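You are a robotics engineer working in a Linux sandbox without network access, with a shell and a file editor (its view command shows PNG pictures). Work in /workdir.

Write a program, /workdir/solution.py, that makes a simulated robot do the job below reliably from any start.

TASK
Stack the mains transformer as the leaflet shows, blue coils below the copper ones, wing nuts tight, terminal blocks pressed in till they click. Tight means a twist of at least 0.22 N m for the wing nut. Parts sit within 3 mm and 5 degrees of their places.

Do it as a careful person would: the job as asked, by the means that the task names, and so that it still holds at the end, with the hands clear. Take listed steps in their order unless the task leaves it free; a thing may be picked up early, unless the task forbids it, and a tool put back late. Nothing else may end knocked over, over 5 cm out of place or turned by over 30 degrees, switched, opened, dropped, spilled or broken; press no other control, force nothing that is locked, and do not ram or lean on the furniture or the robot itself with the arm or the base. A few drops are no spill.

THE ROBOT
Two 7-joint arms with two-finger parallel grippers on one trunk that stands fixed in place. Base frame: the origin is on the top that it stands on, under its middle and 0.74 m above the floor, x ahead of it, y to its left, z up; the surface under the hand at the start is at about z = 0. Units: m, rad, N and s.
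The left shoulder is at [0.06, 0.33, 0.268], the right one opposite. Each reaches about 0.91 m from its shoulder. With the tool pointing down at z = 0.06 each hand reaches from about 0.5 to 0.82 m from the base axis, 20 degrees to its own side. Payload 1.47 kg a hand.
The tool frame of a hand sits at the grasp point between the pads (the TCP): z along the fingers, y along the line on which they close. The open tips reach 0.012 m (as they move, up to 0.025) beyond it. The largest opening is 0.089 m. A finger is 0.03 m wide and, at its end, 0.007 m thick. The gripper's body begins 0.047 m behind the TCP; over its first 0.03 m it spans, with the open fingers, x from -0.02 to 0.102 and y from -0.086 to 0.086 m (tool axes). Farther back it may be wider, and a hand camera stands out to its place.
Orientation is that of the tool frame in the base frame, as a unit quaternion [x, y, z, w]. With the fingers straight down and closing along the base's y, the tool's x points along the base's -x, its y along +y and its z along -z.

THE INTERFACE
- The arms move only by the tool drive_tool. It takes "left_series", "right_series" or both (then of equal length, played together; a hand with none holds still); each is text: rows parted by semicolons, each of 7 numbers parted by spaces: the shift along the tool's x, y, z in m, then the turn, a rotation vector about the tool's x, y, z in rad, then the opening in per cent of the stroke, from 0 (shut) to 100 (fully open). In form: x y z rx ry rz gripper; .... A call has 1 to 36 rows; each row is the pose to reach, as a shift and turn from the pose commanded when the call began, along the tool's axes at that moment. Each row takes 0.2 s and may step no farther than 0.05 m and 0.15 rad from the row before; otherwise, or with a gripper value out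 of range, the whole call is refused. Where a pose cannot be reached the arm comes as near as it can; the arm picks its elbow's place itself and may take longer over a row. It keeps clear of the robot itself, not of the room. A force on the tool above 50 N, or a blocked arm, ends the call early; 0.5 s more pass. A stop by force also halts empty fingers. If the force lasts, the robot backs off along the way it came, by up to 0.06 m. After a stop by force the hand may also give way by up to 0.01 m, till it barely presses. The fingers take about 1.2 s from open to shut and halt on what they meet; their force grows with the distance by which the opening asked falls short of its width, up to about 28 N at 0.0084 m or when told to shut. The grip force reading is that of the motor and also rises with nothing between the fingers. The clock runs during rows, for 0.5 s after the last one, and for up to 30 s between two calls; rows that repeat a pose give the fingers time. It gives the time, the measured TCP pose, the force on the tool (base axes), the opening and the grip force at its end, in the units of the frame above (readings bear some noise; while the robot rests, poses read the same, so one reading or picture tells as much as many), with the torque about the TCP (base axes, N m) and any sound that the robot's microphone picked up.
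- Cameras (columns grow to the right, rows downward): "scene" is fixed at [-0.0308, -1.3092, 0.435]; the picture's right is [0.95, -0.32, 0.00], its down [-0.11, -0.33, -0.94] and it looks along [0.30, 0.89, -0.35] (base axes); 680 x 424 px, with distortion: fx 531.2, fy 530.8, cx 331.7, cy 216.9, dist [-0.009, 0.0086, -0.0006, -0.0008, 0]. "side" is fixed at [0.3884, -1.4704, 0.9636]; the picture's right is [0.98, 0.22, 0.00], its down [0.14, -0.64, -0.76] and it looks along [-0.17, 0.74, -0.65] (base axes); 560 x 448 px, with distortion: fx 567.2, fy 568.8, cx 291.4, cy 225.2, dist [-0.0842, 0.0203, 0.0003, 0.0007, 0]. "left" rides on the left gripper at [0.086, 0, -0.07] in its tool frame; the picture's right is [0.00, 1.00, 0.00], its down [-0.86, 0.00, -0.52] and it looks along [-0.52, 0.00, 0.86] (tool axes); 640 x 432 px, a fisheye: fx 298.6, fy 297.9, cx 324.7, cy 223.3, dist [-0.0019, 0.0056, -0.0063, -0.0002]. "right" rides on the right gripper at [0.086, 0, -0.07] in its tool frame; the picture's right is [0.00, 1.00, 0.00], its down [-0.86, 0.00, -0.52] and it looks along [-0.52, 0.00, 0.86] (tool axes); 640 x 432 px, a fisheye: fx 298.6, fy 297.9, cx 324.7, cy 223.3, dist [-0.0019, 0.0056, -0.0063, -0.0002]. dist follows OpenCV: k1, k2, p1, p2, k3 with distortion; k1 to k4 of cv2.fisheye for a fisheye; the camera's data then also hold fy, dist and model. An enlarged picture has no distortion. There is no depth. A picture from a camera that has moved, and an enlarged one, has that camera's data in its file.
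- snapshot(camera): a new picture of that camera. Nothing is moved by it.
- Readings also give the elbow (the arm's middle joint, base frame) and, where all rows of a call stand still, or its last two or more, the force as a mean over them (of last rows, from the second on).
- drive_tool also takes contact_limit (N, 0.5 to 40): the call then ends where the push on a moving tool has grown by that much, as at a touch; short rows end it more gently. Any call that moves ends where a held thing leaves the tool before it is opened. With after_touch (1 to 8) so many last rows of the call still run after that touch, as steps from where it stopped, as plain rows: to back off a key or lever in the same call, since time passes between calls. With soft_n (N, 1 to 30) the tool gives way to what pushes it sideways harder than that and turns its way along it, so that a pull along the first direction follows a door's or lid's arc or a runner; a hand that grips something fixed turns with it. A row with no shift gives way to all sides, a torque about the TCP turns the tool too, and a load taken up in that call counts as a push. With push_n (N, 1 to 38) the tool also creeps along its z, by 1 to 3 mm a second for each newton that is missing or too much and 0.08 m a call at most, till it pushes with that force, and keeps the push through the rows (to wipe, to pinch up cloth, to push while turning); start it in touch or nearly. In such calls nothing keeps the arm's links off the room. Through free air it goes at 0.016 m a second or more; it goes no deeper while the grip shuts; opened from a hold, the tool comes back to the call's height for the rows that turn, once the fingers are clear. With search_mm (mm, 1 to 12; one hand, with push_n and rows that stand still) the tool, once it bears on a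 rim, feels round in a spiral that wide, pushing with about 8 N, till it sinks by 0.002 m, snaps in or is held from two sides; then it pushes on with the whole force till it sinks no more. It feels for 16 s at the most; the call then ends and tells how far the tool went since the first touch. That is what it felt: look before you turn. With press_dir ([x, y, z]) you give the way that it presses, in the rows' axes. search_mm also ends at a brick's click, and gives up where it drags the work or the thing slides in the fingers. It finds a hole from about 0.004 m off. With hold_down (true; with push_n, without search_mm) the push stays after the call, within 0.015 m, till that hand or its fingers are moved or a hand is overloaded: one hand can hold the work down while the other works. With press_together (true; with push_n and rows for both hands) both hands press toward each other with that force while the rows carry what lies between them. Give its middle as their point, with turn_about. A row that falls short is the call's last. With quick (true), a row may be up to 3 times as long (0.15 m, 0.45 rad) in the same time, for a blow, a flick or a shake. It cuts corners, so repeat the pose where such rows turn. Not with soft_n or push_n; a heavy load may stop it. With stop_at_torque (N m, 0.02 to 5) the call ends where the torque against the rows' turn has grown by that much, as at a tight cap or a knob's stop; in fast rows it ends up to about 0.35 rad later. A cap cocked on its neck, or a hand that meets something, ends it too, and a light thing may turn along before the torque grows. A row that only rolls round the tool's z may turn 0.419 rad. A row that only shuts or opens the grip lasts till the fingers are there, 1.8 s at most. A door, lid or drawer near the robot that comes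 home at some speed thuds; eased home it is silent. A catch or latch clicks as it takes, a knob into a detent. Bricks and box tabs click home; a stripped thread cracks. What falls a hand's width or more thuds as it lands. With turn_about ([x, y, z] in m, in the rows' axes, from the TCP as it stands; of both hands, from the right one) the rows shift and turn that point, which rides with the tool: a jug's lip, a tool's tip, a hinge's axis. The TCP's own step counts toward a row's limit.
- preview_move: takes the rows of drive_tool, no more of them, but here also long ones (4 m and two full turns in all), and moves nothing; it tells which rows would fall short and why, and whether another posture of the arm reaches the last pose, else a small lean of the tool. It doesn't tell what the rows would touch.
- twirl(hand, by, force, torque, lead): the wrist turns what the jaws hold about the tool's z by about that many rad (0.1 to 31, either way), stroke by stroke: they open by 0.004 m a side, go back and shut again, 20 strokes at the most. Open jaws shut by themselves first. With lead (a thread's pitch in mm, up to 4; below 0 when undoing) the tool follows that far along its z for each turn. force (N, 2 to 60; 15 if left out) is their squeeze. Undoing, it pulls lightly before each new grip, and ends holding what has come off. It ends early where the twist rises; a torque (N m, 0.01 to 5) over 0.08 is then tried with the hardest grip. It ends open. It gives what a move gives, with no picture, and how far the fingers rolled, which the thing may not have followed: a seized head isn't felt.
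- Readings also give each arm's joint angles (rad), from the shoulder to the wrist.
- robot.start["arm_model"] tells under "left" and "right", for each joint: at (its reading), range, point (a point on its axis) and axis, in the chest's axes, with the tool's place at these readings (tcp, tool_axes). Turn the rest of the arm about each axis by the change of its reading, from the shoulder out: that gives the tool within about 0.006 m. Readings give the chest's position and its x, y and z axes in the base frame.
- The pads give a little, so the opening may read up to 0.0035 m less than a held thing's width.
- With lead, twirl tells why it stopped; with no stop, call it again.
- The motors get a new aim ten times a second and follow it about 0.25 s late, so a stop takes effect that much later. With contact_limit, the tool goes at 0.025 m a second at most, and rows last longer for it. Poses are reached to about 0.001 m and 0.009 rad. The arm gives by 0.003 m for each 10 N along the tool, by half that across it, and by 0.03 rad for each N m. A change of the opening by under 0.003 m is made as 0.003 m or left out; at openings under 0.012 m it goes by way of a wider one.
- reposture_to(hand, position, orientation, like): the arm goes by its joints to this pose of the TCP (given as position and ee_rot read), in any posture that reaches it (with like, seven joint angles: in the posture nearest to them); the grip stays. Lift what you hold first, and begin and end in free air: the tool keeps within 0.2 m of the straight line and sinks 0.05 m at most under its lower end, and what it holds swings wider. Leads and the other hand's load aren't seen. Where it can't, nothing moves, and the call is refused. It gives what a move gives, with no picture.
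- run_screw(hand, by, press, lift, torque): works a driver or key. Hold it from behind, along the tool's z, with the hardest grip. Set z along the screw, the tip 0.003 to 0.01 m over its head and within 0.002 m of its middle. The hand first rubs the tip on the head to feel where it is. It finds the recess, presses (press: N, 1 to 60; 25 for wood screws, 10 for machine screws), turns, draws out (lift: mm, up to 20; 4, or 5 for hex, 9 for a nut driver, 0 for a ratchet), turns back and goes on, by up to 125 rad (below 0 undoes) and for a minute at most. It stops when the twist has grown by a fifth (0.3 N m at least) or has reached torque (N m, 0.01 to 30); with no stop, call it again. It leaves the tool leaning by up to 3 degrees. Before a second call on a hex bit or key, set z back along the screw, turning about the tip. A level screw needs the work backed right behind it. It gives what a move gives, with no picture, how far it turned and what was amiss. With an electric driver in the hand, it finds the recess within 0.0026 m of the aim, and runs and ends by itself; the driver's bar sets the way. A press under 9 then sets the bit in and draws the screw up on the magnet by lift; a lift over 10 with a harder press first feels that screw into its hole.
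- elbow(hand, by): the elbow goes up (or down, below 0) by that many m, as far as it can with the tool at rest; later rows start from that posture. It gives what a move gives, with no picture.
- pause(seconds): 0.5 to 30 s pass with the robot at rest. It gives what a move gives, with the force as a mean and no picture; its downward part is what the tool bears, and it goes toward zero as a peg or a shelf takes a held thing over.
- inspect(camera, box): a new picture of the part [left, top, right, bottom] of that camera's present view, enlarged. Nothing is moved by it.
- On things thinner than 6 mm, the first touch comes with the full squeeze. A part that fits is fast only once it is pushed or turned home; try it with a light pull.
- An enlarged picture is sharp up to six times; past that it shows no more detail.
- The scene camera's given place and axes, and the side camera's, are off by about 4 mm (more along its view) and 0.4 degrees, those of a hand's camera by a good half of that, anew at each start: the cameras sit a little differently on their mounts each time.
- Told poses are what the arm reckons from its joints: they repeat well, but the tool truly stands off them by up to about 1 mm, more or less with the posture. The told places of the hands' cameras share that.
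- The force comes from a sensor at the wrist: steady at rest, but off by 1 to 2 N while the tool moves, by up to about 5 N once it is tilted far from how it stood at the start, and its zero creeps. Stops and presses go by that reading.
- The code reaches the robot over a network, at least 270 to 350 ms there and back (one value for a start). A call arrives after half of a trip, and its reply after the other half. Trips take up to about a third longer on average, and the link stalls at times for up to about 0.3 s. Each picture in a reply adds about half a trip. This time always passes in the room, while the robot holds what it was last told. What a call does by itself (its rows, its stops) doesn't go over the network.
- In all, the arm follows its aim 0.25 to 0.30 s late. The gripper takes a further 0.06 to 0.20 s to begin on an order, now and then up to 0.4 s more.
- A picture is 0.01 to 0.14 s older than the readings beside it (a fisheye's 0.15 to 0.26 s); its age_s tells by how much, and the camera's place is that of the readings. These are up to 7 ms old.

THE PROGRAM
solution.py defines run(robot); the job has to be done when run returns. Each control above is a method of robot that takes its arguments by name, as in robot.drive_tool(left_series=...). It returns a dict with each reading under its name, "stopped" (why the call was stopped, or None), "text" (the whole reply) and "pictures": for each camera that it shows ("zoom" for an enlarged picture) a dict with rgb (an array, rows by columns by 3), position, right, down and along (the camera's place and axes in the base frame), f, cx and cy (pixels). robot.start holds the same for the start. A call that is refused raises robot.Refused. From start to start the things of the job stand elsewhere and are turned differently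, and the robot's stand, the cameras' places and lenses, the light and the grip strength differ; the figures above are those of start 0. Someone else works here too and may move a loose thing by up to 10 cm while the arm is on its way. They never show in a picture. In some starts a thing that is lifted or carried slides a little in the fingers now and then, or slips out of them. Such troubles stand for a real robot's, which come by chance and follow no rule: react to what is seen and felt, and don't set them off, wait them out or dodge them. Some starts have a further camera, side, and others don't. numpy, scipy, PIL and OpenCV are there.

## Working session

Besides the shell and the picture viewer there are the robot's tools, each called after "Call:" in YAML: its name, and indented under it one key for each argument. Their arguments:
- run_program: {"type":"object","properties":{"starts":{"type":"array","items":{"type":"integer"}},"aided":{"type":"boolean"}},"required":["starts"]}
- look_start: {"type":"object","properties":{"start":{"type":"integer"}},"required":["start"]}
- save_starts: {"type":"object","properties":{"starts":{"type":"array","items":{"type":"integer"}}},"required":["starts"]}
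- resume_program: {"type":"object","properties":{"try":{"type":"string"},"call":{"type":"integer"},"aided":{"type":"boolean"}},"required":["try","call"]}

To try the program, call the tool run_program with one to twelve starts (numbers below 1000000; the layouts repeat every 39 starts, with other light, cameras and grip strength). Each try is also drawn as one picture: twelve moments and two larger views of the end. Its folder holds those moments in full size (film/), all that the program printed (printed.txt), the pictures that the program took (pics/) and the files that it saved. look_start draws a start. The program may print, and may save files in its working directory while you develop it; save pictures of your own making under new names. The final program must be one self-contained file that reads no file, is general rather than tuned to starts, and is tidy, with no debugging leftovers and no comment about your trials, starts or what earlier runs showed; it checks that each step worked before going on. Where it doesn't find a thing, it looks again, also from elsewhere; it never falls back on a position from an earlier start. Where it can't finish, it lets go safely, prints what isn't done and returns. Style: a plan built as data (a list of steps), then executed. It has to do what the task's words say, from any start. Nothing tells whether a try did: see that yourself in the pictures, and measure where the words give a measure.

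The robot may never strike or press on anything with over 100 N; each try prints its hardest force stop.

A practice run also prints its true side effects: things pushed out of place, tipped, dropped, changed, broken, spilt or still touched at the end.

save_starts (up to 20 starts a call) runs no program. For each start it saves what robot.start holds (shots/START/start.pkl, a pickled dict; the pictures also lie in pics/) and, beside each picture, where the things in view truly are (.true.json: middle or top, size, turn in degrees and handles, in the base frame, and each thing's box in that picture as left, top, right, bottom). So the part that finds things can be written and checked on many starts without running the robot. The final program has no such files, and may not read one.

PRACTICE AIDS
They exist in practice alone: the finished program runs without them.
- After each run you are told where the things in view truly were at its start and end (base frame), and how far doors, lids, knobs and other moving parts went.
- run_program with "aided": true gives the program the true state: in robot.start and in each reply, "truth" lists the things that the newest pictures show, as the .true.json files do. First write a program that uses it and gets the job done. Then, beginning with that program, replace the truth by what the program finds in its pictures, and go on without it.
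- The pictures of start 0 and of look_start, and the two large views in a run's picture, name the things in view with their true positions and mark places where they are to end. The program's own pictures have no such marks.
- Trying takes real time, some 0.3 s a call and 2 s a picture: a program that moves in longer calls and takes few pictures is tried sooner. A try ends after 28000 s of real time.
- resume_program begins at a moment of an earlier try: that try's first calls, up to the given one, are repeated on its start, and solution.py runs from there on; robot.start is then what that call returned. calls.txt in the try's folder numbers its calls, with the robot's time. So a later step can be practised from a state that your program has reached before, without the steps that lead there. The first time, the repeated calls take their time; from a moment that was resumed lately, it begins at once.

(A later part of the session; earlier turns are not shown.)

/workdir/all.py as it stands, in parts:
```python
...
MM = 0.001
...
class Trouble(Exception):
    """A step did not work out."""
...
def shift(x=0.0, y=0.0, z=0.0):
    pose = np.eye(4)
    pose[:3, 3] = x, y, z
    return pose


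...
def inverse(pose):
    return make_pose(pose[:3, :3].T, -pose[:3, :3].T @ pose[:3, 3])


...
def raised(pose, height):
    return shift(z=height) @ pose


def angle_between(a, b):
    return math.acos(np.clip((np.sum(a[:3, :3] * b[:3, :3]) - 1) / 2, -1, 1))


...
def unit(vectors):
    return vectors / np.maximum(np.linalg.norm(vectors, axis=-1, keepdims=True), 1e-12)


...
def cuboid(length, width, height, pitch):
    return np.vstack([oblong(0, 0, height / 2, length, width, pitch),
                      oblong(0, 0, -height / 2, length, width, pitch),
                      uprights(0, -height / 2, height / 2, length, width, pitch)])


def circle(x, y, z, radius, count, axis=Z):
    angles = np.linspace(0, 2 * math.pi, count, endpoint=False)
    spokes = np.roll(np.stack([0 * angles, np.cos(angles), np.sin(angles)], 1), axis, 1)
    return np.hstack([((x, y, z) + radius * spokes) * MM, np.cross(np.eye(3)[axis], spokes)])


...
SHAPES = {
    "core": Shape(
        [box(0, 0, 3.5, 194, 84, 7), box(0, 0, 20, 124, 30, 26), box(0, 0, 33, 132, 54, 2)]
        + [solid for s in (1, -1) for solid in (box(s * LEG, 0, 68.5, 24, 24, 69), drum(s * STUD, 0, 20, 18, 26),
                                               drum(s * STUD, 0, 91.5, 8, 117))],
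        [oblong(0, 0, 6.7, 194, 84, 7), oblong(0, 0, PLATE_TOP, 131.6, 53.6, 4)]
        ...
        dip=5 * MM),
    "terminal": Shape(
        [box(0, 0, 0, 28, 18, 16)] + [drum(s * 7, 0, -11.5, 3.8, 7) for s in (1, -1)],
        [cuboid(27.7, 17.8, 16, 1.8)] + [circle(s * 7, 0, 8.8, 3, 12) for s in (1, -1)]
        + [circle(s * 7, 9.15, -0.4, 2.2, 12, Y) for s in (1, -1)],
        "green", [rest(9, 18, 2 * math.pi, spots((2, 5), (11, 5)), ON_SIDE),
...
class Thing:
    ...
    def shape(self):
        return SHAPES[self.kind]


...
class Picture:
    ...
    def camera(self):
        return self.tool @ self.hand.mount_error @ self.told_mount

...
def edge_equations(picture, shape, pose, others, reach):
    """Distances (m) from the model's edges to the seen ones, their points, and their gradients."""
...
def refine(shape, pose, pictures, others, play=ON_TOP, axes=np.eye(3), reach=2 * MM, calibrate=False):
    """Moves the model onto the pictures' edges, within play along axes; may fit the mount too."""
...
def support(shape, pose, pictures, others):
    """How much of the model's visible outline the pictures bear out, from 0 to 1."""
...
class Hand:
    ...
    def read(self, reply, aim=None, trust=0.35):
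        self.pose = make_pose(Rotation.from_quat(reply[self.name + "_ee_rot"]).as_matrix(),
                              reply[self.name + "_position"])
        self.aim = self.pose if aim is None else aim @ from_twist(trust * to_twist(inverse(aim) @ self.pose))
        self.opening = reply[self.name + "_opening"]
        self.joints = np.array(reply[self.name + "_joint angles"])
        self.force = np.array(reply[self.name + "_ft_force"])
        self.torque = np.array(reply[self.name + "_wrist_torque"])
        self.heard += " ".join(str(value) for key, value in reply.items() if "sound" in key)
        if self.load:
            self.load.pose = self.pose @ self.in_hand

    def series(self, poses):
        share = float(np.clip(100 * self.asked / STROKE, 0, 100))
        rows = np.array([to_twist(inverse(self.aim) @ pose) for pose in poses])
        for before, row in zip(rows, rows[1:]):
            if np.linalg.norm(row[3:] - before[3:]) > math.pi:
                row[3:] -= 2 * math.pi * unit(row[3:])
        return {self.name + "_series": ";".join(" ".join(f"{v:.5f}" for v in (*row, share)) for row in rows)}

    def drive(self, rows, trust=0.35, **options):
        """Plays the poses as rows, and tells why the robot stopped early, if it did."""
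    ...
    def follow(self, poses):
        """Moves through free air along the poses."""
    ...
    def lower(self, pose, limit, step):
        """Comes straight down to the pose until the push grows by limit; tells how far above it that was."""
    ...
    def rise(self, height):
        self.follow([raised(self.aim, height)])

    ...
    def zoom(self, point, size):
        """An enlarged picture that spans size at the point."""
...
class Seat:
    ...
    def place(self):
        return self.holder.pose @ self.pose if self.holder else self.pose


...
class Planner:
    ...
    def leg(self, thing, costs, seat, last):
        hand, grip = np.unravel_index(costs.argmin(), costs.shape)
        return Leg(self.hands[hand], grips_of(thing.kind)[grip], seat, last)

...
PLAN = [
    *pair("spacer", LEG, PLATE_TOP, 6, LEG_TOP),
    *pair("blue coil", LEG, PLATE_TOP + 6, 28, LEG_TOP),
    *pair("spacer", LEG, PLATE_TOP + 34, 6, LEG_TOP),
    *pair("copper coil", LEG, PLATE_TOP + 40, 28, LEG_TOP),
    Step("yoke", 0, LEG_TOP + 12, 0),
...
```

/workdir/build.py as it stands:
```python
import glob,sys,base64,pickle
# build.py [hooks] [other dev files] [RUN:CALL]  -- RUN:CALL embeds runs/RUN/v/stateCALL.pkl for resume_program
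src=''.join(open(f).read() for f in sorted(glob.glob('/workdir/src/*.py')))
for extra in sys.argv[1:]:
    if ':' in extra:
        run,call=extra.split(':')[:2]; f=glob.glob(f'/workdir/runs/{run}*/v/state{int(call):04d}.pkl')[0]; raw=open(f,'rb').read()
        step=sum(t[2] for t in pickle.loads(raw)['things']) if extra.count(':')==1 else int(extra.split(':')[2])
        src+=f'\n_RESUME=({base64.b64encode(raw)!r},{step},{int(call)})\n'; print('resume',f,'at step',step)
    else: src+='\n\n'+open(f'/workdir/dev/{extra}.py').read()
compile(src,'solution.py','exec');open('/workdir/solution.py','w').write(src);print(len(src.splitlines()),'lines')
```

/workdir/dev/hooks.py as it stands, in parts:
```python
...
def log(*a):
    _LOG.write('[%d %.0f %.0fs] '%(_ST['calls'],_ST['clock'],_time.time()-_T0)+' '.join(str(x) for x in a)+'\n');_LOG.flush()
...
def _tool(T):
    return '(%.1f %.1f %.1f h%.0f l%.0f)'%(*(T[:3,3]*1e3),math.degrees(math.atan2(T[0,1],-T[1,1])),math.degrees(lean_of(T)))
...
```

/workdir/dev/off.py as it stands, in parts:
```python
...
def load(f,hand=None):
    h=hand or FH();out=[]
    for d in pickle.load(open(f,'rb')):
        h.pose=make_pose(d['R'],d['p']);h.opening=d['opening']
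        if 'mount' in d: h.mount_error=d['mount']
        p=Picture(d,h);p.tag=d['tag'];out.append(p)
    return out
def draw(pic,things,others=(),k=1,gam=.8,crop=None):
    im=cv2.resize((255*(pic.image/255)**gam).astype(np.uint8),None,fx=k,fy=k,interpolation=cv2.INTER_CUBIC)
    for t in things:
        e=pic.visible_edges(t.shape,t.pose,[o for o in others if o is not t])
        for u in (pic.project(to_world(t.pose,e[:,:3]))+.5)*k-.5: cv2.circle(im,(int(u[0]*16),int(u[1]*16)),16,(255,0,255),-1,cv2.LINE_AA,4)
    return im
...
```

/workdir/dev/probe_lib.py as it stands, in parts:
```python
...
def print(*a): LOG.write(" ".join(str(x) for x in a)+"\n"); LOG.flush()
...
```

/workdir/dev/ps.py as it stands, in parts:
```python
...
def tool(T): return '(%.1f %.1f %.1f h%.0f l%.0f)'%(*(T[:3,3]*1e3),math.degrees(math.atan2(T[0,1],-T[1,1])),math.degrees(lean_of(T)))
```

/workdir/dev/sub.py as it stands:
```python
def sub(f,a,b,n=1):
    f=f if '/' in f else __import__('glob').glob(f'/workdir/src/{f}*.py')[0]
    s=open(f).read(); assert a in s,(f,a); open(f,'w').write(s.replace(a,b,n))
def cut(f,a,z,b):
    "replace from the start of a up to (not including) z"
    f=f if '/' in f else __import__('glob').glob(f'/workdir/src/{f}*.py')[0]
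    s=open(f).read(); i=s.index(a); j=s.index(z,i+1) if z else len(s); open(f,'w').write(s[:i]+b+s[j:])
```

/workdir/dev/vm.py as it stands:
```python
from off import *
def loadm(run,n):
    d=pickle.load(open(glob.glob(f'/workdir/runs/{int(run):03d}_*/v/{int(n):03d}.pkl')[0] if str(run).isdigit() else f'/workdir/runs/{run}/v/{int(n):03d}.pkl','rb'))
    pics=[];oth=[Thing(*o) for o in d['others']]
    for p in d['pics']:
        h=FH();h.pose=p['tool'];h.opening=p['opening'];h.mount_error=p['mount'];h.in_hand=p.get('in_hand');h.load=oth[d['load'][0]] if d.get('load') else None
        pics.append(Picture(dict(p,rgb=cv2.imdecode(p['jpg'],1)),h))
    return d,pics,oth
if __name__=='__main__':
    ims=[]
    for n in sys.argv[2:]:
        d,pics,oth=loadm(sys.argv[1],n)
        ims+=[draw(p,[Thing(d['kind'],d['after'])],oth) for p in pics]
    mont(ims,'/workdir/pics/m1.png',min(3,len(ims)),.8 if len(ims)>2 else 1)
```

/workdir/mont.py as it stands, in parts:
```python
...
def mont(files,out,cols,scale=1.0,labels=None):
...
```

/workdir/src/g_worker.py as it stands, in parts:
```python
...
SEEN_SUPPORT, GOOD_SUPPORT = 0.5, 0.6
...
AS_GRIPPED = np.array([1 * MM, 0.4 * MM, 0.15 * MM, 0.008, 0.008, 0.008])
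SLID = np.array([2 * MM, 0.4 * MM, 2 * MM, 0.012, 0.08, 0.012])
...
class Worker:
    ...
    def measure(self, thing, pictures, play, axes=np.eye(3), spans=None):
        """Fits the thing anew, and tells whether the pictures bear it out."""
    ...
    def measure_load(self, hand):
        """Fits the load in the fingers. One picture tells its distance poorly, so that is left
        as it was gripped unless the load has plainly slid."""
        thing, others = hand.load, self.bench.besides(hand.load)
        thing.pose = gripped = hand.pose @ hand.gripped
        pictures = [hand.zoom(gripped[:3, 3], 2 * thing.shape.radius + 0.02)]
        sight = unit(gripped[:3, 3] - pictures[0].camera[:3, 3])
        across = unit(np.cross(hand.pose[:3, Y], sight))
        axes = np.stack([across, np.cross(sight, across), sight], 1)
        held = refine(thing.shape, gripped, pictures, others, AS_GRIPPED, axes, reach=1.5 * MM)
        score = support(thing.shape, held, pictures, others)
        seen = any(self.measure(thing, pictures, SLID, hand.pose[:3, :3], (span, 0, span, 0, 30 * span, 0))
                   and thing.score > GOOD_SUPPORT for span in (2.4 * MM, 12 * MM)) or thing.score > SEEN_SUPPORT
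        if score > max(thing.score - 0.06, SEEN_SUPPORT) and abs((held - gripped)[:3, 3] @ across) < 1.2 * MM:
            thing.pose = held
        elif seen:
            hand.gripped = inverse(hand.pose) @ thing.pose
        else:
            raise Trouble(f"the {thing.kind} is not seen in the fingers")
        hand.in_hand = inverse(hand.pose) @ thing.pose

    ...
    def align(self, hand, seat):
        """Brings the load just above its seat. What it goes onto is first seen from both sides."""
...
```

```bash
cd /workdir/dev; python3 - <<'E'
from vm import *
ims=[]
for n in (6,8,9):
    d,pics,oth=loadm(24,n); ims+=[draw(p,[Thing(d['kind'],d['after'])],oth) for p in pics]
ims+=[cv2.imread(f'/workdir/runs/024_start1/z{k}.png')[...,::-1] for k in(0,1,3)]
mont(ims,'/workdir/pics/m1.png',3,.8)
E
```

```text
(no output)
```

View /workdir/pics/m1.png

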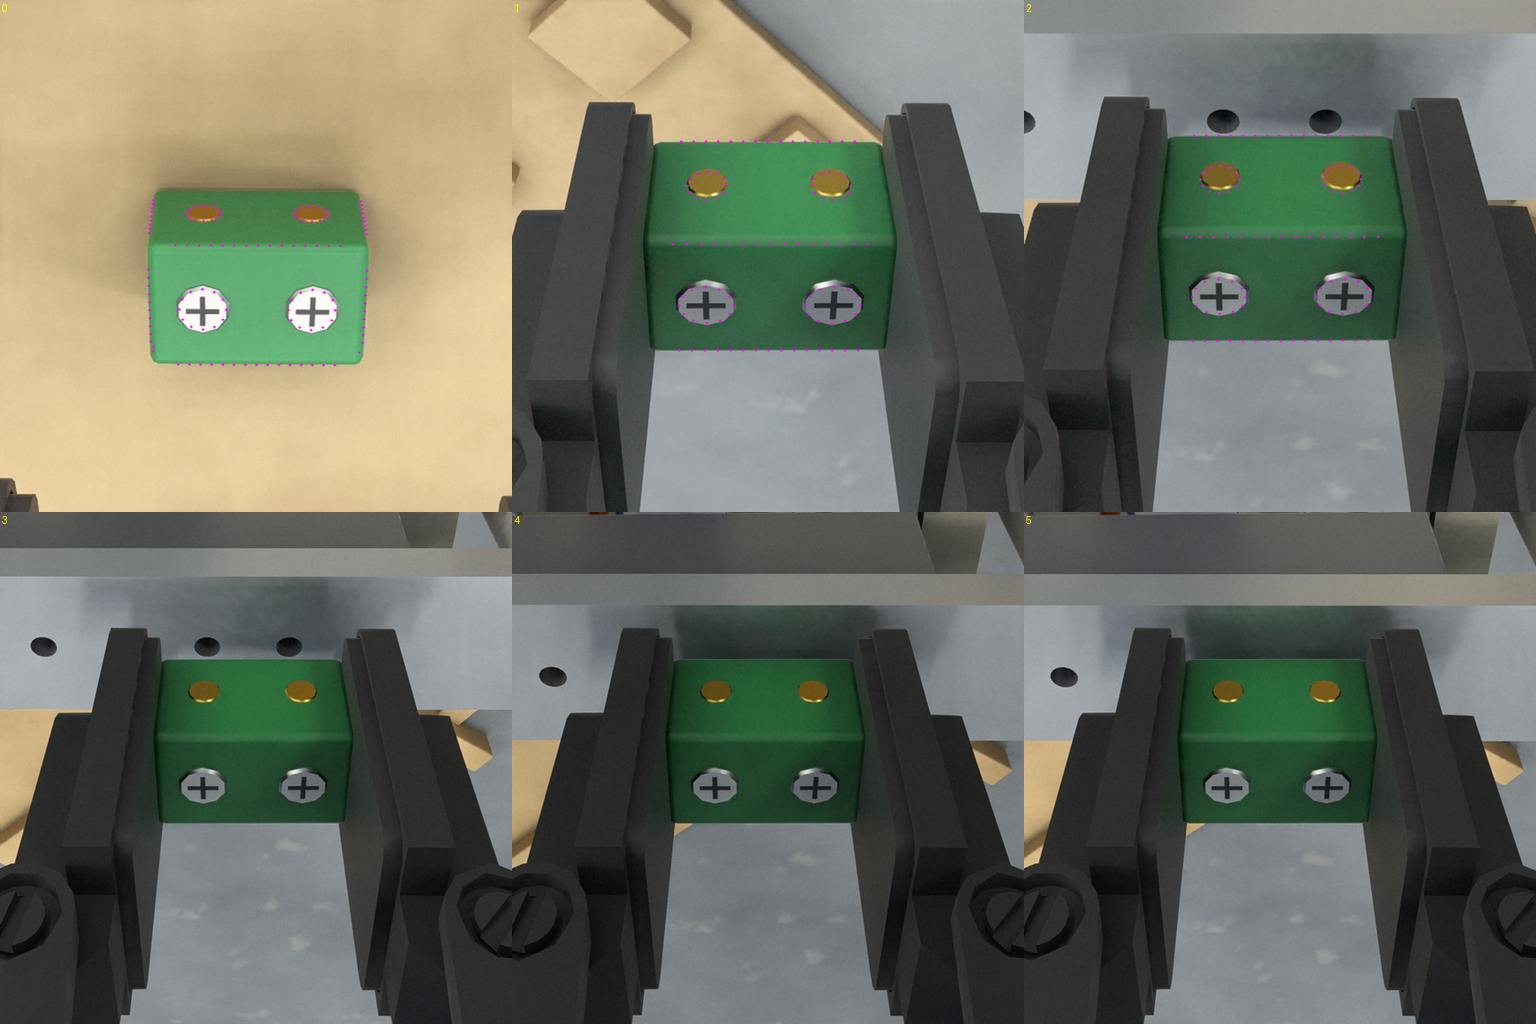

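```bash
cd /workdir/dev; cat > t8.py <<'E'
from vm import *
def model(p):
    L,W,H,dy,dz,dr,sz,sr=p
    s=SHAPES['terminal']
    return replace(s,solids=s.solids,edges=[cuboid(L,W,H,1.8)]+[circle(k*7,0,sz,sr,12) for k in(1,-1)]+[circle(k*7,dy,dz,dr,12,Y) for k in(1,-1)])
V=[]
for r,n,ref in((22,1,0),(22,2,2),(22,3,2),(22,4,0),(22,6,6),(22,7,6),(24,1,0),(24,3,3),(24,4,3),(24,6,0),(24,8,8),(24,9,8)):
    d,pics,oth=loadm(r,n);p=pics[0]
    if ref:
        d0,p0,_=loadm(r,ref);start=p.tool@inverse(p0[0].tool)@d0['before']
    else: start=d['after']
    s=unit(start[:3,3]-p.camera[:3,3]);a=unit(np.cross(p.tool[:3,1],s))
    V.append((pics,oth,start,np.stack([a,np.cross(s,a),s],1)))
def cost(p):
    sh=model(p);t=0
    for pics,oth,start,ax in V:
        q=refine(sh,start,pics,oth,AS_GRIPPED,ax,reach=1.2*MM)
        miss=edge_equations(pics[0],sh,q,oth,.7*MM)[0]
        t+=np.mean(np.minimum(miss*1e3,.45,where=miss>0,out=np.maximum(miss*1e3,-.45))**2)
    return t/len(V)
def bias(p):
    sh=model(p);out=[]
    for pics,oth,start,ax in V:
        h=refine(sh,start,pics,oth,AS_GRIPPED,ax,reach=1.2*MM)
        q=refine(sh,h,pics,oth,SLID,pics[0].tool[:3,:3],reach=1.5*MM)
        out.append('%.1f/%.1f° %.2f %.2f'%((q-start)[:3,3]@ax[:,2]*1e3,math.degrees(angle_between(q,start)),support(sh,h,pics,oth),support(sh,q,pics,oth)))
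    print(' | '.join(out))
p=np.array([27.7,17.8,16,9.15,-.4,2.2,8.8,3]);c=cost(p);print(c**.5);bias(p)
for st in(.3,.15,.15,.07):
    for i in range(8):
        for s in(1,-1):
            while True:
                q=p.copy();q[i]+=s*st;e=cost(q)
                if e<c:p,c=q,e
                else:break
    print(p,c**.5)
bias(p)
E
time python3 t8.py
```

```text
0.18072238323420836
-0.4/1.3° 0.76 0.77 | 0.8/0.7° 0.68 0.70 | 0.1/1.6° 0.64 0.78 | -0.8/1.9° 0.67 0.64 | -0.9/2.1° 0.65 0.69 | -0.9/0.9° 0.69 0.70 | -0.5/0.3° 0.64 0.65 | -1.5/0.4° 0.68 0.73 | -1.0/0.9° 0.67 0.67 | -0.4/0.7° 0.92 0.92 | -0.5/3.0° 0.78 0.90 | -1.0/3.1° 0.72 0.88
[27.7  17.8  16.    9.15 -0.4   2.2   9.4   3.  ] 0.16567351067288325
[27.85 17.8  16.15  9.15 -0.55  2.05  9.25  3.  ] 0.16083818783683076
[27.55 17.8  16.15  9.15 -0.55  2.05  9.25  3.  ] 0.15559947857639123
[27.55 17.8  16.15  9.15 -0.55  2.12  9.25  3.07] 0.15238740027783265
-0.7/1.4° 0.78 0.80 | 1.0/1.0° 0.68 0.71 | 0.6/0.9° 0.70 0.74 | -1.3/2.6° 0.72 0.71 | -0.8/1.0° 0.80 0.80 | -0.3/1.1° 0.79 0.79 | -1.7/2.8° 0.67 0.69 | -0.7/0.5° 0.79 0.79 | -0.4/1.1° 0.77 0.76 | -0.5/0.4° 0.92 0.92 | 0.5/2.6° 0.77 0.90 | -0.1/2.6° 0.75 0.88
real	0m50.208s
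user	0m47.637s
sys	0m0.424s
```

```bash
cd /workdir/dev; python3 - <<'E'
from sub import *
sub('b','''[cuboid(27.7, 17.8, 16, 1.8)] + [circle(s * 7, 0, 8.8, 3, 12) for s in (1, -1)]
        + [circle(s * 7, 9.15, -0.4, 2.2, 12, Y) for s in (1, -1)],''','''[cuboid(27.7, 17.8, 16.1, 1.8)] + [circle(s * 7, 0, 9.2, 3.05, 12) for s in (1, -1)]
        + [circle(s * 7, 9.15, -0.5, 2.15, 12, Y) for s in (1, -1)],''')
cut('g','        seen = any(self.measure','        hand.in_hand = inverse','''        for span in (2.4 * MM, 12 * MM):
            if self.measure(thing, pictures, SLID, hand.pose[:3, :3], (span, 0, span, 0, 30 * span, 0)) and (
                    max(score, thing.score) > GOOD_SUPPORT):
                break
        slide = np.linalg.norm([*(thing.pose - gripped)[:3, 3] @ axes * (1, 0, 0.4),
                                angle_between(thing.pose, gripped) * thing.shape.radius * 0.7])
        if max(score, thing.score) < SEEN_SUPPORT:
            raise Trouble(f"the {thing.kind} is not seen in the fingers")
        if slide > 1.3 * MM and thing.score > score:
            hand.gripped = inverse(hand.pose) @ thing.pose
        else:
            thing.pose = held
''')
E
cat > x4.py <<'E'
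def _plug(w,leg):
    h,seat=leg.hand,leg.seat
    w.align(h,seat)
    def pic(n):
        z=h.zoom(h.load.pose[:3,3],0.07);cv2.imwrite(f'z{n}.png',z.data['rgb'][...,::-1])
    tool=seat.place@inverse(h.in_hand);log('SEAT TOOL',_tool(tool))
    h.lower(raised(tool,-1*MM),2,0.5*MM);pic(0)
    for k,f in enumerate((5,10,15,20,25)):
        h.drive([h.aim]*5,push_n=f);log('heard',h.heard,h.force,h.torque);pic(k+1)
        if 'click' in h.heard: break
    raise Trouble('end')
PLAN[16].finish=_plug
E
cd ..; python3 build.py hooks x4 024:564:16
```

```text
resume /workdir/runs/024_start1/v/state0564.pkl at step 16
1713 lines
```

Call:
resume_program:
  try: "024_start1"
  call: 564

```text
start 1: the program ran to its end; ended at 1233 s after 33 calls; force stops 0; side effects: tx block0 is still touched; picture: runs/025_start1/film.png
truly, at the start (base frame, m): transformer core middle [0.382, -0.173, 0.075], turned -160.0 degrees; iron yoke middle [0.438, 0.223, 0.012], turned -134.0 degrees; clamp bar middle [0.215, -0.109, 0.016], turned -106.0 degrees; fibre spacer middle [0.371, 0.069, 0.02], turned -116.0 degrees; primary coil middle [0.208, 0.094, 0.014], turned 59.0 degrees; fibre spacer middle [0.333, -0.006, 0.02], turned -116.0 degrees; secondary coil middle [0.561, -0.399, 0.014], turned 38.0 degrees; stud sleeve middle [0.375, -0.37, 0.057], turned -92.0 degrees; steel washer middle [0.245, -0.365, 0.02], turned -92.0 degrees; fibre spacer middle [0.446, 0.032, 0.02], turned -116.0 degrees; primary coil middle [0.229, 0.246, 0.014], turned -28.0 degrees; fibre spacer middle [0.409, -0.043, 0.02], turned -116.0 degrees; secondary coil middle [0.147, -0.559, 0.014], turned 138.0 degrees; stud sleeve middle [0.37, -0.49, 0.057], turned -92.0 degrees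; steel washer middle [0.24, -0.485, 0.02], turned -92.0 degrees; wing nut middle [0.161, -0.481, 0.008], turned -95.0 degrees
truly, at the end (base frame, m): transformer core middle [0.382, -0.173, 0.075], turned -160.0 degrees; iron yoke middle [0.382, -0.173, 0.116], turned -160.0 degrees; clamp bar middle [0.382, -0.174, 0.132], turned 20.0 degrees; fibre spacer middle [0.347, -0.186, 0.071], turned -160.0 degrees; primary coil middle [0.417, -0.16, 0.054], turned 20.0 degrees; fibre spacer middle [0.346, -0.186, 0.037], turned 110.0 degrees; secondary coil middle [0.417, -0.16, 0.088], turned 110.0 degrees; stud sleeve middle [0.458, -0.146, 0.081], turned -49.0 degrees; steel washer middle [0.458, -0.146, 0.137], turned -56.0 degrees; fibre spacer middle [0.418, -0.16, 0.071], turned -160.0 degrees; primary coil middle [0.346, -0.186, 0.054], turned -70.0 degrees; fibre spacer middle [0.418, -0.16, 0.037], turned -160.0 degrees; secondary coil middle [0.345, -0.186, 0.088], turned -161.0 degrees; stud sleeve middle [0.306, -0.201, 0.081], turned -47.0 degrees; steel washer middle [0.306, -0.2, 0.137], turned -43.0 degrees; wing nut middle [0.161, -0.481, 0.008], turned -95.0 degrees
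resumed with ['arm_model', 'chest axes', 'chest position', 'clock', 'pictures', 'stopped', 'text'] []
py", line 1636, in g
    try: r=f(*a,**k)
           ~^^^^^^^^
  File "solution.py", line 1550, in bring
    (finish if leg.last else Worker.put)(self, leg)
    ~~~~~~~~~~~~~~~~~~~~~~~~~~~~~~~~~~~~^^^^^^^^^^^
  File "solution.py", line 1710, in _plug
    raise Trouble('end')
<run_path>.Trouble: end
```

```bash
cd /workdir; cut -c1-330 runs/025*/log.txt | tail -n +9| grep -v -E '^ ' | head -60
```

```text
[576 1208 27s]    . drive r 22  (310.4 -167.2 206.6 h-70 l0) op 28.0 g24 F [0.5, -0.1, 0.8] Tz -0.01 q3 1.0 q7 0.9  
[579 1211 29s]    . drive r 6  (395.2 -137.5 205.8 h-71 l0) op 28.0 g24 F [0.3, 0.1, 0.9] Tz -0.01 q3 1.2 q7 1.0  
[580 1211 30s]   measure#2 bar True s0.91 (382.0 -173.4 131.6 y-160.6 t0.0) moved [-0.39  0.67  0.58] 0.2deg
[581 1211 32s]   measure#3 terminal True s0.89 (394.7 -137.7 187.1 y-160.8 t2.5) moved [-0.53 -0.04 -0.18] 2.4deg
[581 1211 32s]   LOAD terminal held [0.   0.55 0.03] [0.03 0.16 0.09]
[583 1215 33s]    . drive r 5  (362.0 -180.6 174.1 h-71 l0) op 28.0 g24 F [0.4, 0.1, 0.9] Tz 0.0 q3 1.1 q7 0.9  
[584 1215 35s]   measure#4 terminal True s0.88 (362.4 -180.4 155.7 y-160.5 t2.5) moved [0.38 0.32 0.12] 2.5deg
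[584 1215 35s]   LOAD terminal held [-0.16 -0.52 -0.12] [-0.06  0.13 -0.03]
[585 1215 36s]   measure#5 bar True s0.89 (382.1 -173.3 131.2 y-160.6 t0.1) moved [0.12 0.1  0.19] 0.1deg
[585 1215 36s] SEAT TOOL (361.8 -180.6 161.6 h-71 l-0)
[586 1221 39s]    . drive r 25 {'contact_limit': 2} (362.7 -180.1 166.0 h-71 l-1) op 28.0 g24 F [0.2, 0.4, 1.0] Tz 0.0 q3 1.1 q7 0.9 stopped in row 16 (right): contact's line, as far along as the tool got 
[588 1223 45s]    . drive r 5 {'push_n': 5} (362.7 -180.1 166.0 h-71 l-1) op 28.0 g24 F [-0.8, 0.2, 3.6] Tz 0.0 q3 1.1 q7 0.9  
[588 1223 45s] heard  [-0.8  0.2  3.6] [-0.07  0.1   0.  ]
[590 1226 51s]    . drive r 5 {'push_n': 10} (362.5 -180.1 163.1 h-71 l-1) op 28.0 g24 F [-0.2, 0.2, 2.1] Tz 0.0 q3 1.2 q7 0.9  
[590 1226 51s] heard  [-0.2  0.2  2.1] [-0.06  0.1   0.  ]
[592 1228 57s]    . drive r 5 {'push_n': 15} (362.6 -180.1 162.8 h-71 l-1) op 28.0 g24 F [-5.1, -0.9, 14.7] Tz 0.0 q3 1.2 q7 0.9  
[592 1228 57s] heard  [-5.1 -0.9 14.7] [-0.1   0.24  0.  ]
[594 1230 63s]    . drive r 5 {'push_n': 20} (362.2 -179.9 161.8 h-71 l-0) op 28.0 g24 F [-7.6, -0.6, 18.1] Tz 0.0 q3 1.2 q7 0.9  {'heard': 'snap'}
[594 1230 63s] heard  [-7.6 -0.6 18.1] [-0.18  0.3   0.  ]
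[596 1233 71s]    . drive r 5 {'push_n': 25} (362.3 -179.9 161.8 h-71 l-0) op 28.0 g24 F [-9.2, -1.8, 24.4] Tz 0.0 q3 1.2 q7 0.9  
[596 1233 71s] heard  [-9.2 -1.8 24.4] [-0.18  0.34  0.  ]
[597 1233 72s] TROUBLE in bring : end
[597 1233 72s] Traceback (most recent call last):
<run_path>.Trouble: end

[597 1233 72s] END
```

```bash
cd /workdir/dev; python3 - <<'E'
from sub import *
sub('d','''self.heard += " ".join(str(value) for key, value in reply.items() if "sound" in key)''','''self.heard += str(reply.get("heard", ""))''')
E
cat > x4.py <<'E'
def _plug(w,leg):
    h,seat=leg.hand,leg.seat
    w.align(h,seat)
    def pic(n):
        z=h.zoom(h.load.pose[:3,3],0.07);cv2.imwrite(f'z{n}.png',z.data['rgb'][...,::-1])
    tool=seat.place@inverse(h.in_hand);log('SEAT TOOL',_tool(tool))
    for k,(x,y) in enumerate(((0,0),(0,1.5),(1.5,0),(-2,-1.5),(1,-2.5))):
        t=shift(x*MM,y*MM)@tool
        h.follow([raised(t,10*MM)])
        h.lower(raised(t,-1*MM),2,0.5*MM)
        r=w.robot.drive_tool(**h.series([h.aim]*3),push_n=11 if k<4 else 26,search_mm=4);h.read(r)
        log('TEXT',[l for l in r['text'].split('\n') if not l.startswith(('left','right','chest','clock'))]);pic(k)
        if k<4: h.rise(0.012);w.measure_load(h)
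    raise Trouble('end')
PLAN[16].finish=_plug
E
cd ..; python3 build.py hooks x4 024:564:16
```

```text
resume /workdir/runs/024_start1/v/state0564.pkl at step 16
1716 lines
```

Call:
resume_program:
  try: "024_start1"
  call: 564

```text
start 1: the program ran to its end; ended at 1285 s after 49 calls; force stops 0; side effects: tx block0 is still touched; picture: runs/026_start1/film.png
truly, at the start (base frame, m): transformer core middle [0.382, -0.173, 0.075], turned -160.0 degrees; iron yoke middle [0.438, 0.223, 0.012], turned -134.0 degrees; clamp bar middle [0.215, -0.109, 0.016], turned -106.0 degrees; fibre spacer middle [0.371, 0.069, 0.02], turned -116.0 degrees; primary coil middle [0.208, 0.094, 0.014], turned 59.0 degrees; fibre spacer middle [0.333, -0.006, 0.02], turned -116.0 degrees; secondary coil middle [0.561, -0.399, 0.014], turned 38.0 degrees; stud sleeve middle [0.375, -0.37, 0.057], turned -92.0 degrees; steel washer middle [0.245, -0.365, 0.02], turned -92.0 degrees; fibre spacer middle [0.446, 0.032, 0.02], turned -116.0 degrees; primary coil middle [0.229, 0.246, 0.014], turned -28.0 degrees; fibre spacer middle [0.409, -0.043, 0.02], turned -116.0 degrees; secondary coil middle [0.147, -0.559, 0.014], turned 138.0 degrees; stud sleeve middle [0.37, -0.49, 0.057], turned -92.0 degrees; steel washer middle [0.24, -0.485, 0.02], turned -92.0 degrees; wing nut middle [0.161, -0.481, 0.008], turned -95.0 degrees
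truly, at the end (base frame, m): transformer core middle [0.381, -0.173, 0.075], turned -160.0 degrees; iron yoke middle [0.382, -0.173, 0.116], turned -160.0 degrees; clamp bar middle [0.382, -0.174, 0.132], turned 20.0 degrees; fibre spacer middle [0.346, -0.186, 0.071], turned -160.0 degrees; primary coil middle [0.417, -0.16, 0.054], turned 20.0 degrees; fibre spacer middle [0.345, -0.186, 0.037], turned 110.0 degrees; secondary coil middle [0.417, -0.16, 0.088], turned 110.0 degrees; stud sleeve middle [0.458, -0.146, 0.081], turned -49.0 degrees; steel washer middle [0.458, -0.146, 0.137], turned -56.0 degrees; fibre spacer middle [0.418, -0.16, 0.071], turned -160.0 degrees; primary coil middle [0.346, -0.186, 0.054], turned -70.0 degrees; fibre spacer middle [0.417, -0.16, 0.037], turned -160.0 degrees; secondary coil middle [0.345, -0.186, 0.088], turned -161.0 degrees; stud sleeve middle [0.306, -0.201, 0.081], turned -47.0 degrees; steel washer middle [0.305, -0.201, 0.137], turned -43.0 degrees; wing nut middle [0.161, -0.481, 0.008], turned -95.0 degrees
resumed with ['arm_model', 'chest axes', 'chest position', 'clock', 'pictures', 'stopped', 'text'] []
py", line 1636, in g
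    try: r=f(*a,**k)
           ~^^^^^^^^
  File "solution.py", line 1550, in bring
    (finish if leg.last else Worker.put)(self, leg)
    ~~~~~~~~~~~~~~~~~~~~~~~~~~~~~~~~~~~~^^^^^^^^^^^
  File "solution.py", line 1713, in _plug
    raise Trouble('end')
<run_path>.Trouble: end
```

```bash
cd /workdir; sed -n '/SEAT TOOL/,$p' runs/026*/log.txt | cut -c1-430 | grep -v -E '^ ' | head -60
```

```text
[585 1215 17s] SEAT TOOL (362.3 -181.2 161.2 h-71 l-0)
[586 1218 18s]    . drive r 2  (362.4 -181.0 171.2 h-70 l-0) op 28.0 g24 F [0.5, 0.1, 0.8] Tz 0.0 q3 1.1 q7 0.9  
[587 1223 22s]    . drive r 23 {'contact_limit': 2} (362.4 -180.9 163.0 h-70 l-0) op 28.0 g24 F [0.2, 0.0, 1.4] Tz 0.0 q3 1.2 q7 0.9 stopped in row 20 (right): contact's line, as far along as the tool got 
[588 1230 38s]    . drive r 3 {'push_n': 11, 'search_mm': 4} (362.2 -181.7 163.1 h-70 l-1) op 28.0 g24 F [1.0, 0.9, 1.5] Tz -0.01 q3 1.1 q7 0.9 stopped in row 3 (right): it sank and bears again, or is held from two sides; the commanded pose is now the me {'the right tool went since the first touch': [-0.0008, -0.001, 0.0004]}
[588 1230 38s] TEXT ['the right tool went since the first touch: [-0.0008, -0.001, 0.0004]', 'stopped in row 3 (right hand): it sank and bears again, or is held from two sides; the commanded pose is now the measured one']
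[590 1232 40s]    . drive r 2  (361.4 -182.1 174.9 h-70 l-0) op 28.0 g24 F [0.3, 0.2, 0.6] Tz -0.01 q3 1.1 q7 0.9  
[591 1232 41s]   measure#6 terminal True s0.89 (361.4 -181.4 156.3 y-160.0 t2.1) moved [-0.21  0.29 -0.26] 2.2deg
[591 1232 41s]   LOAD terminal held [-0.06  0.11 -0.  ] [ 0.04 -0.   -0.01]
[592 1234 42s]    . drive r 2  (362.4 -180.4 171.2 h-70 l-0) op 28.0 g24 F [0.3, 0.2, 0.7] Tz 0.0 q3 1.1 q7 0.9  
[593 1237 44s]    . drive r 23 {'contact_limit': 2} (362.5 -179.5 167.7 h-70 l-0) op 28.0 g24 F [0.3, -0.3, 1.0] Tz 0.0 q3 1.1 q7 0.9 stopped in row 11 (right): contact's line, as far along as the tool got 
[594 1246 64s]    . drive r 3 {'push_n': 11, 'search_mm': 4} (362.4 -181.8 163.0 h-70 l-1) op 28.0 g24 F [0.3, 0.1, 2.5] Tz 0.0 q3 1.1 q7 0.9 stopped in row 3 (right): it sank and bears again, or is held from two sides; the commanded pose is now the me {'the right tool went since the first touch': [-0.0006, -0.0023, -0.0041]}
[594 1246 64s] TEXT ['the right tool went since the first touch: [-0.0006, -0.0023, -0.0041]', 'stopped in row 3 (right hand): it sank and bears again, or is held from two sides; the commanded pose is now the measured one']
[596 1248 68s]    . drive r 2  (362.1 -181.9 174.3 h-70 l-1) op 28.0 g24 F [0.6, 0.1, 0.6] Tz -0.01 q3 1.1 q7 0.9  
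[597 1248 69s]   measure#7 terminal True s0.87 (362.0 -180.8 156.1 y-160.3 t1.4) moved [-0.24  0.64  0.14] 1.8deg
[597 1248 69s]   LOAD terminal held [-0.43 -0.   -0.38] [-0.01  0.03  0.02]
[598 1250 69s]    . drive r 2  (363.8 -181.5 171.1 h-71 l-0) op 28.0 g24 F [0.3, 0.2, 0.6] Tz -0.01 q3 1.1 q7 0.9  
[599 1254 72s]    . drive r 23 {'contact_limit': 2} (363.6 -181.5 166.8 h-71 l-0) op 28.0 g24 F [0.1, -0.1, 0.9] Tz 0.0 q3 1.1 q7 0.9 stopped in row 12 (right): contact's line, as far along as the tool got 
[600 1262 91s]    . drive r 3 {'push_n': 11, 'search_mm': 4} (362.4 -181.0 161.6 h-70 l0) op 28.0 g25 F [1.0, 0.5, 1.4] Tz 0.0 q3 1.1 q7 0.9 stopped in row 3 (right): it sank and bears again, or is held from two sides; the commanded pose is now the me {'the right tool went since the first touch': [-0.0014, 0.0006, -0.0048], 'heard': 'snap'}
[600 1262 91s] TEXT ['the right tool went since the first touch: [-0.0014, 0.0006, -0.0048]', 'heard: snap', 'stopped in row 3 (right hand): it sank and bears again, or is held from two sides; the commanded pose is now the measured one']
[602 1264 94s]    . drive r 2  (362.2 -181.1 173.9 h-70 l-0) op 28.0 g24 F [0.4, 0.1, 0.5] Tz -0.01 q3 1.1 q7 0.9  {'heard': 'pop'}
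[603 1264 95s]   measure#8 terminal True s0.87 (362.1 -180.1 155.8 y-160.3 t2.1) moved [-0.28  0.75  0.23] 2.1deg
[603 1264 95s]   LOAD terminal held [-0.51 -0.01 -0.47] [-0.05 -0.07  0.05]
[604 1266 95s]    . drive r 2  (360.2 -182.7 171.1 h-71 l-0) op 28.0 g24 F [0.5, 0.1, 0.7] Tz -0.01 q3 1.1 q7 0.9  
[605 1268 97s]    . drive r 23 {'contact_limit': 2} (359.8 -182.8 167.9 h-71 l-0) op 28.0 g23 F [0.5, 0.1, 1.2] Tz 0.0 q3 1.1 q7 0.9 stopped in row 9 (right): contact's line, as far along as the tool got 
[606 1272 105s]    . drive r 3 {'push_n': 11, 'search_mm': 4} (361.8 -180.9 162.9 h-71 l0) op 28.0 g24 F [0.2, -0.1, 2.3] Tz 0.0 q3 1.1 q7 0.9 stopped in row 3 (right): it sank and bears again, or is held from two sides; the commanded pose is now the me {'the right tool went since the first touch': [0.0018, 0.0015, -0.005]}
[606 1272 105s] TEXT ['the right tool went since the first touch: [0.0018, 0.0015, -0.005]', 'stopped in row 3 (right hand): it sank and bears again, or is held from two sides; the commanded pose is now the measured one']
[608 1274 109s]    . drive r 2  (361.8 -181.2 174.5 h-71 l0) op 28.0 g24 F [0.5, -0.1, 0.6] Tz -0.01 q3 1.1 q7 0.9  
[609 1274 109s]   measure#9 terminal True s0.88 (361.8 -180.2 156.4 y-160.6 t2.8) moved [-0.24  0.83  0.25] 2.5deg
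[609 1274 109s]   LOAD terminal held [-0.56 -0.08 -0.51] [-0.04 -0.05  0.03]
[610 1276 110s]    . drive r 2  (363.9 -183.5 171.3 h-71 l-0) op 28.0 g24 F [0.4, 0.2, 0.8] Tz 0.0 q3 1.1 q7 0.9  
[611 1279 112s]    . drive r 24 {'contact_limit': 2} (363.3 -183.6 168.0 h-71 l-0) op 28.0 g24 F [0.2, 0.1, 1.4] Tz 0.0 q3 1.1 q7 0.9 stopped in row 11 (right): contact's line, as far along as the tool got 
[612 1285 124s]    . drive r 3 {'push_n': 26, 'search_mm': 4} (362.1 -181.1 161.4 h-71 l0) op 28.0 g24 F [0.9, 0.4, 1.8] Tz -0.01 q3 1.1 q7 0.9 stopped in row 3 (right): it sank and bears again, or is held from two sides; the commanded pose is now the me {'the right tool went since the first touch': [-0.0015, 0.0023, -0.0063], 'heard': 'snap'}
[612 1285 124s] TEXT ['the right tool went since the first touch: [-0.0015, 0.0023, -0.0063]', 'heard: snap', 'stopped in row 3 (right hand): it sank and bears again, or is held from two sides; the commanded pose is now the measured one']
[613 1285 125s] TROUBLE in bring : end
[613 1285 125s] Traceback (most recent call last):
<run_path>.Trouble: end

[613 1285 125s] END
```

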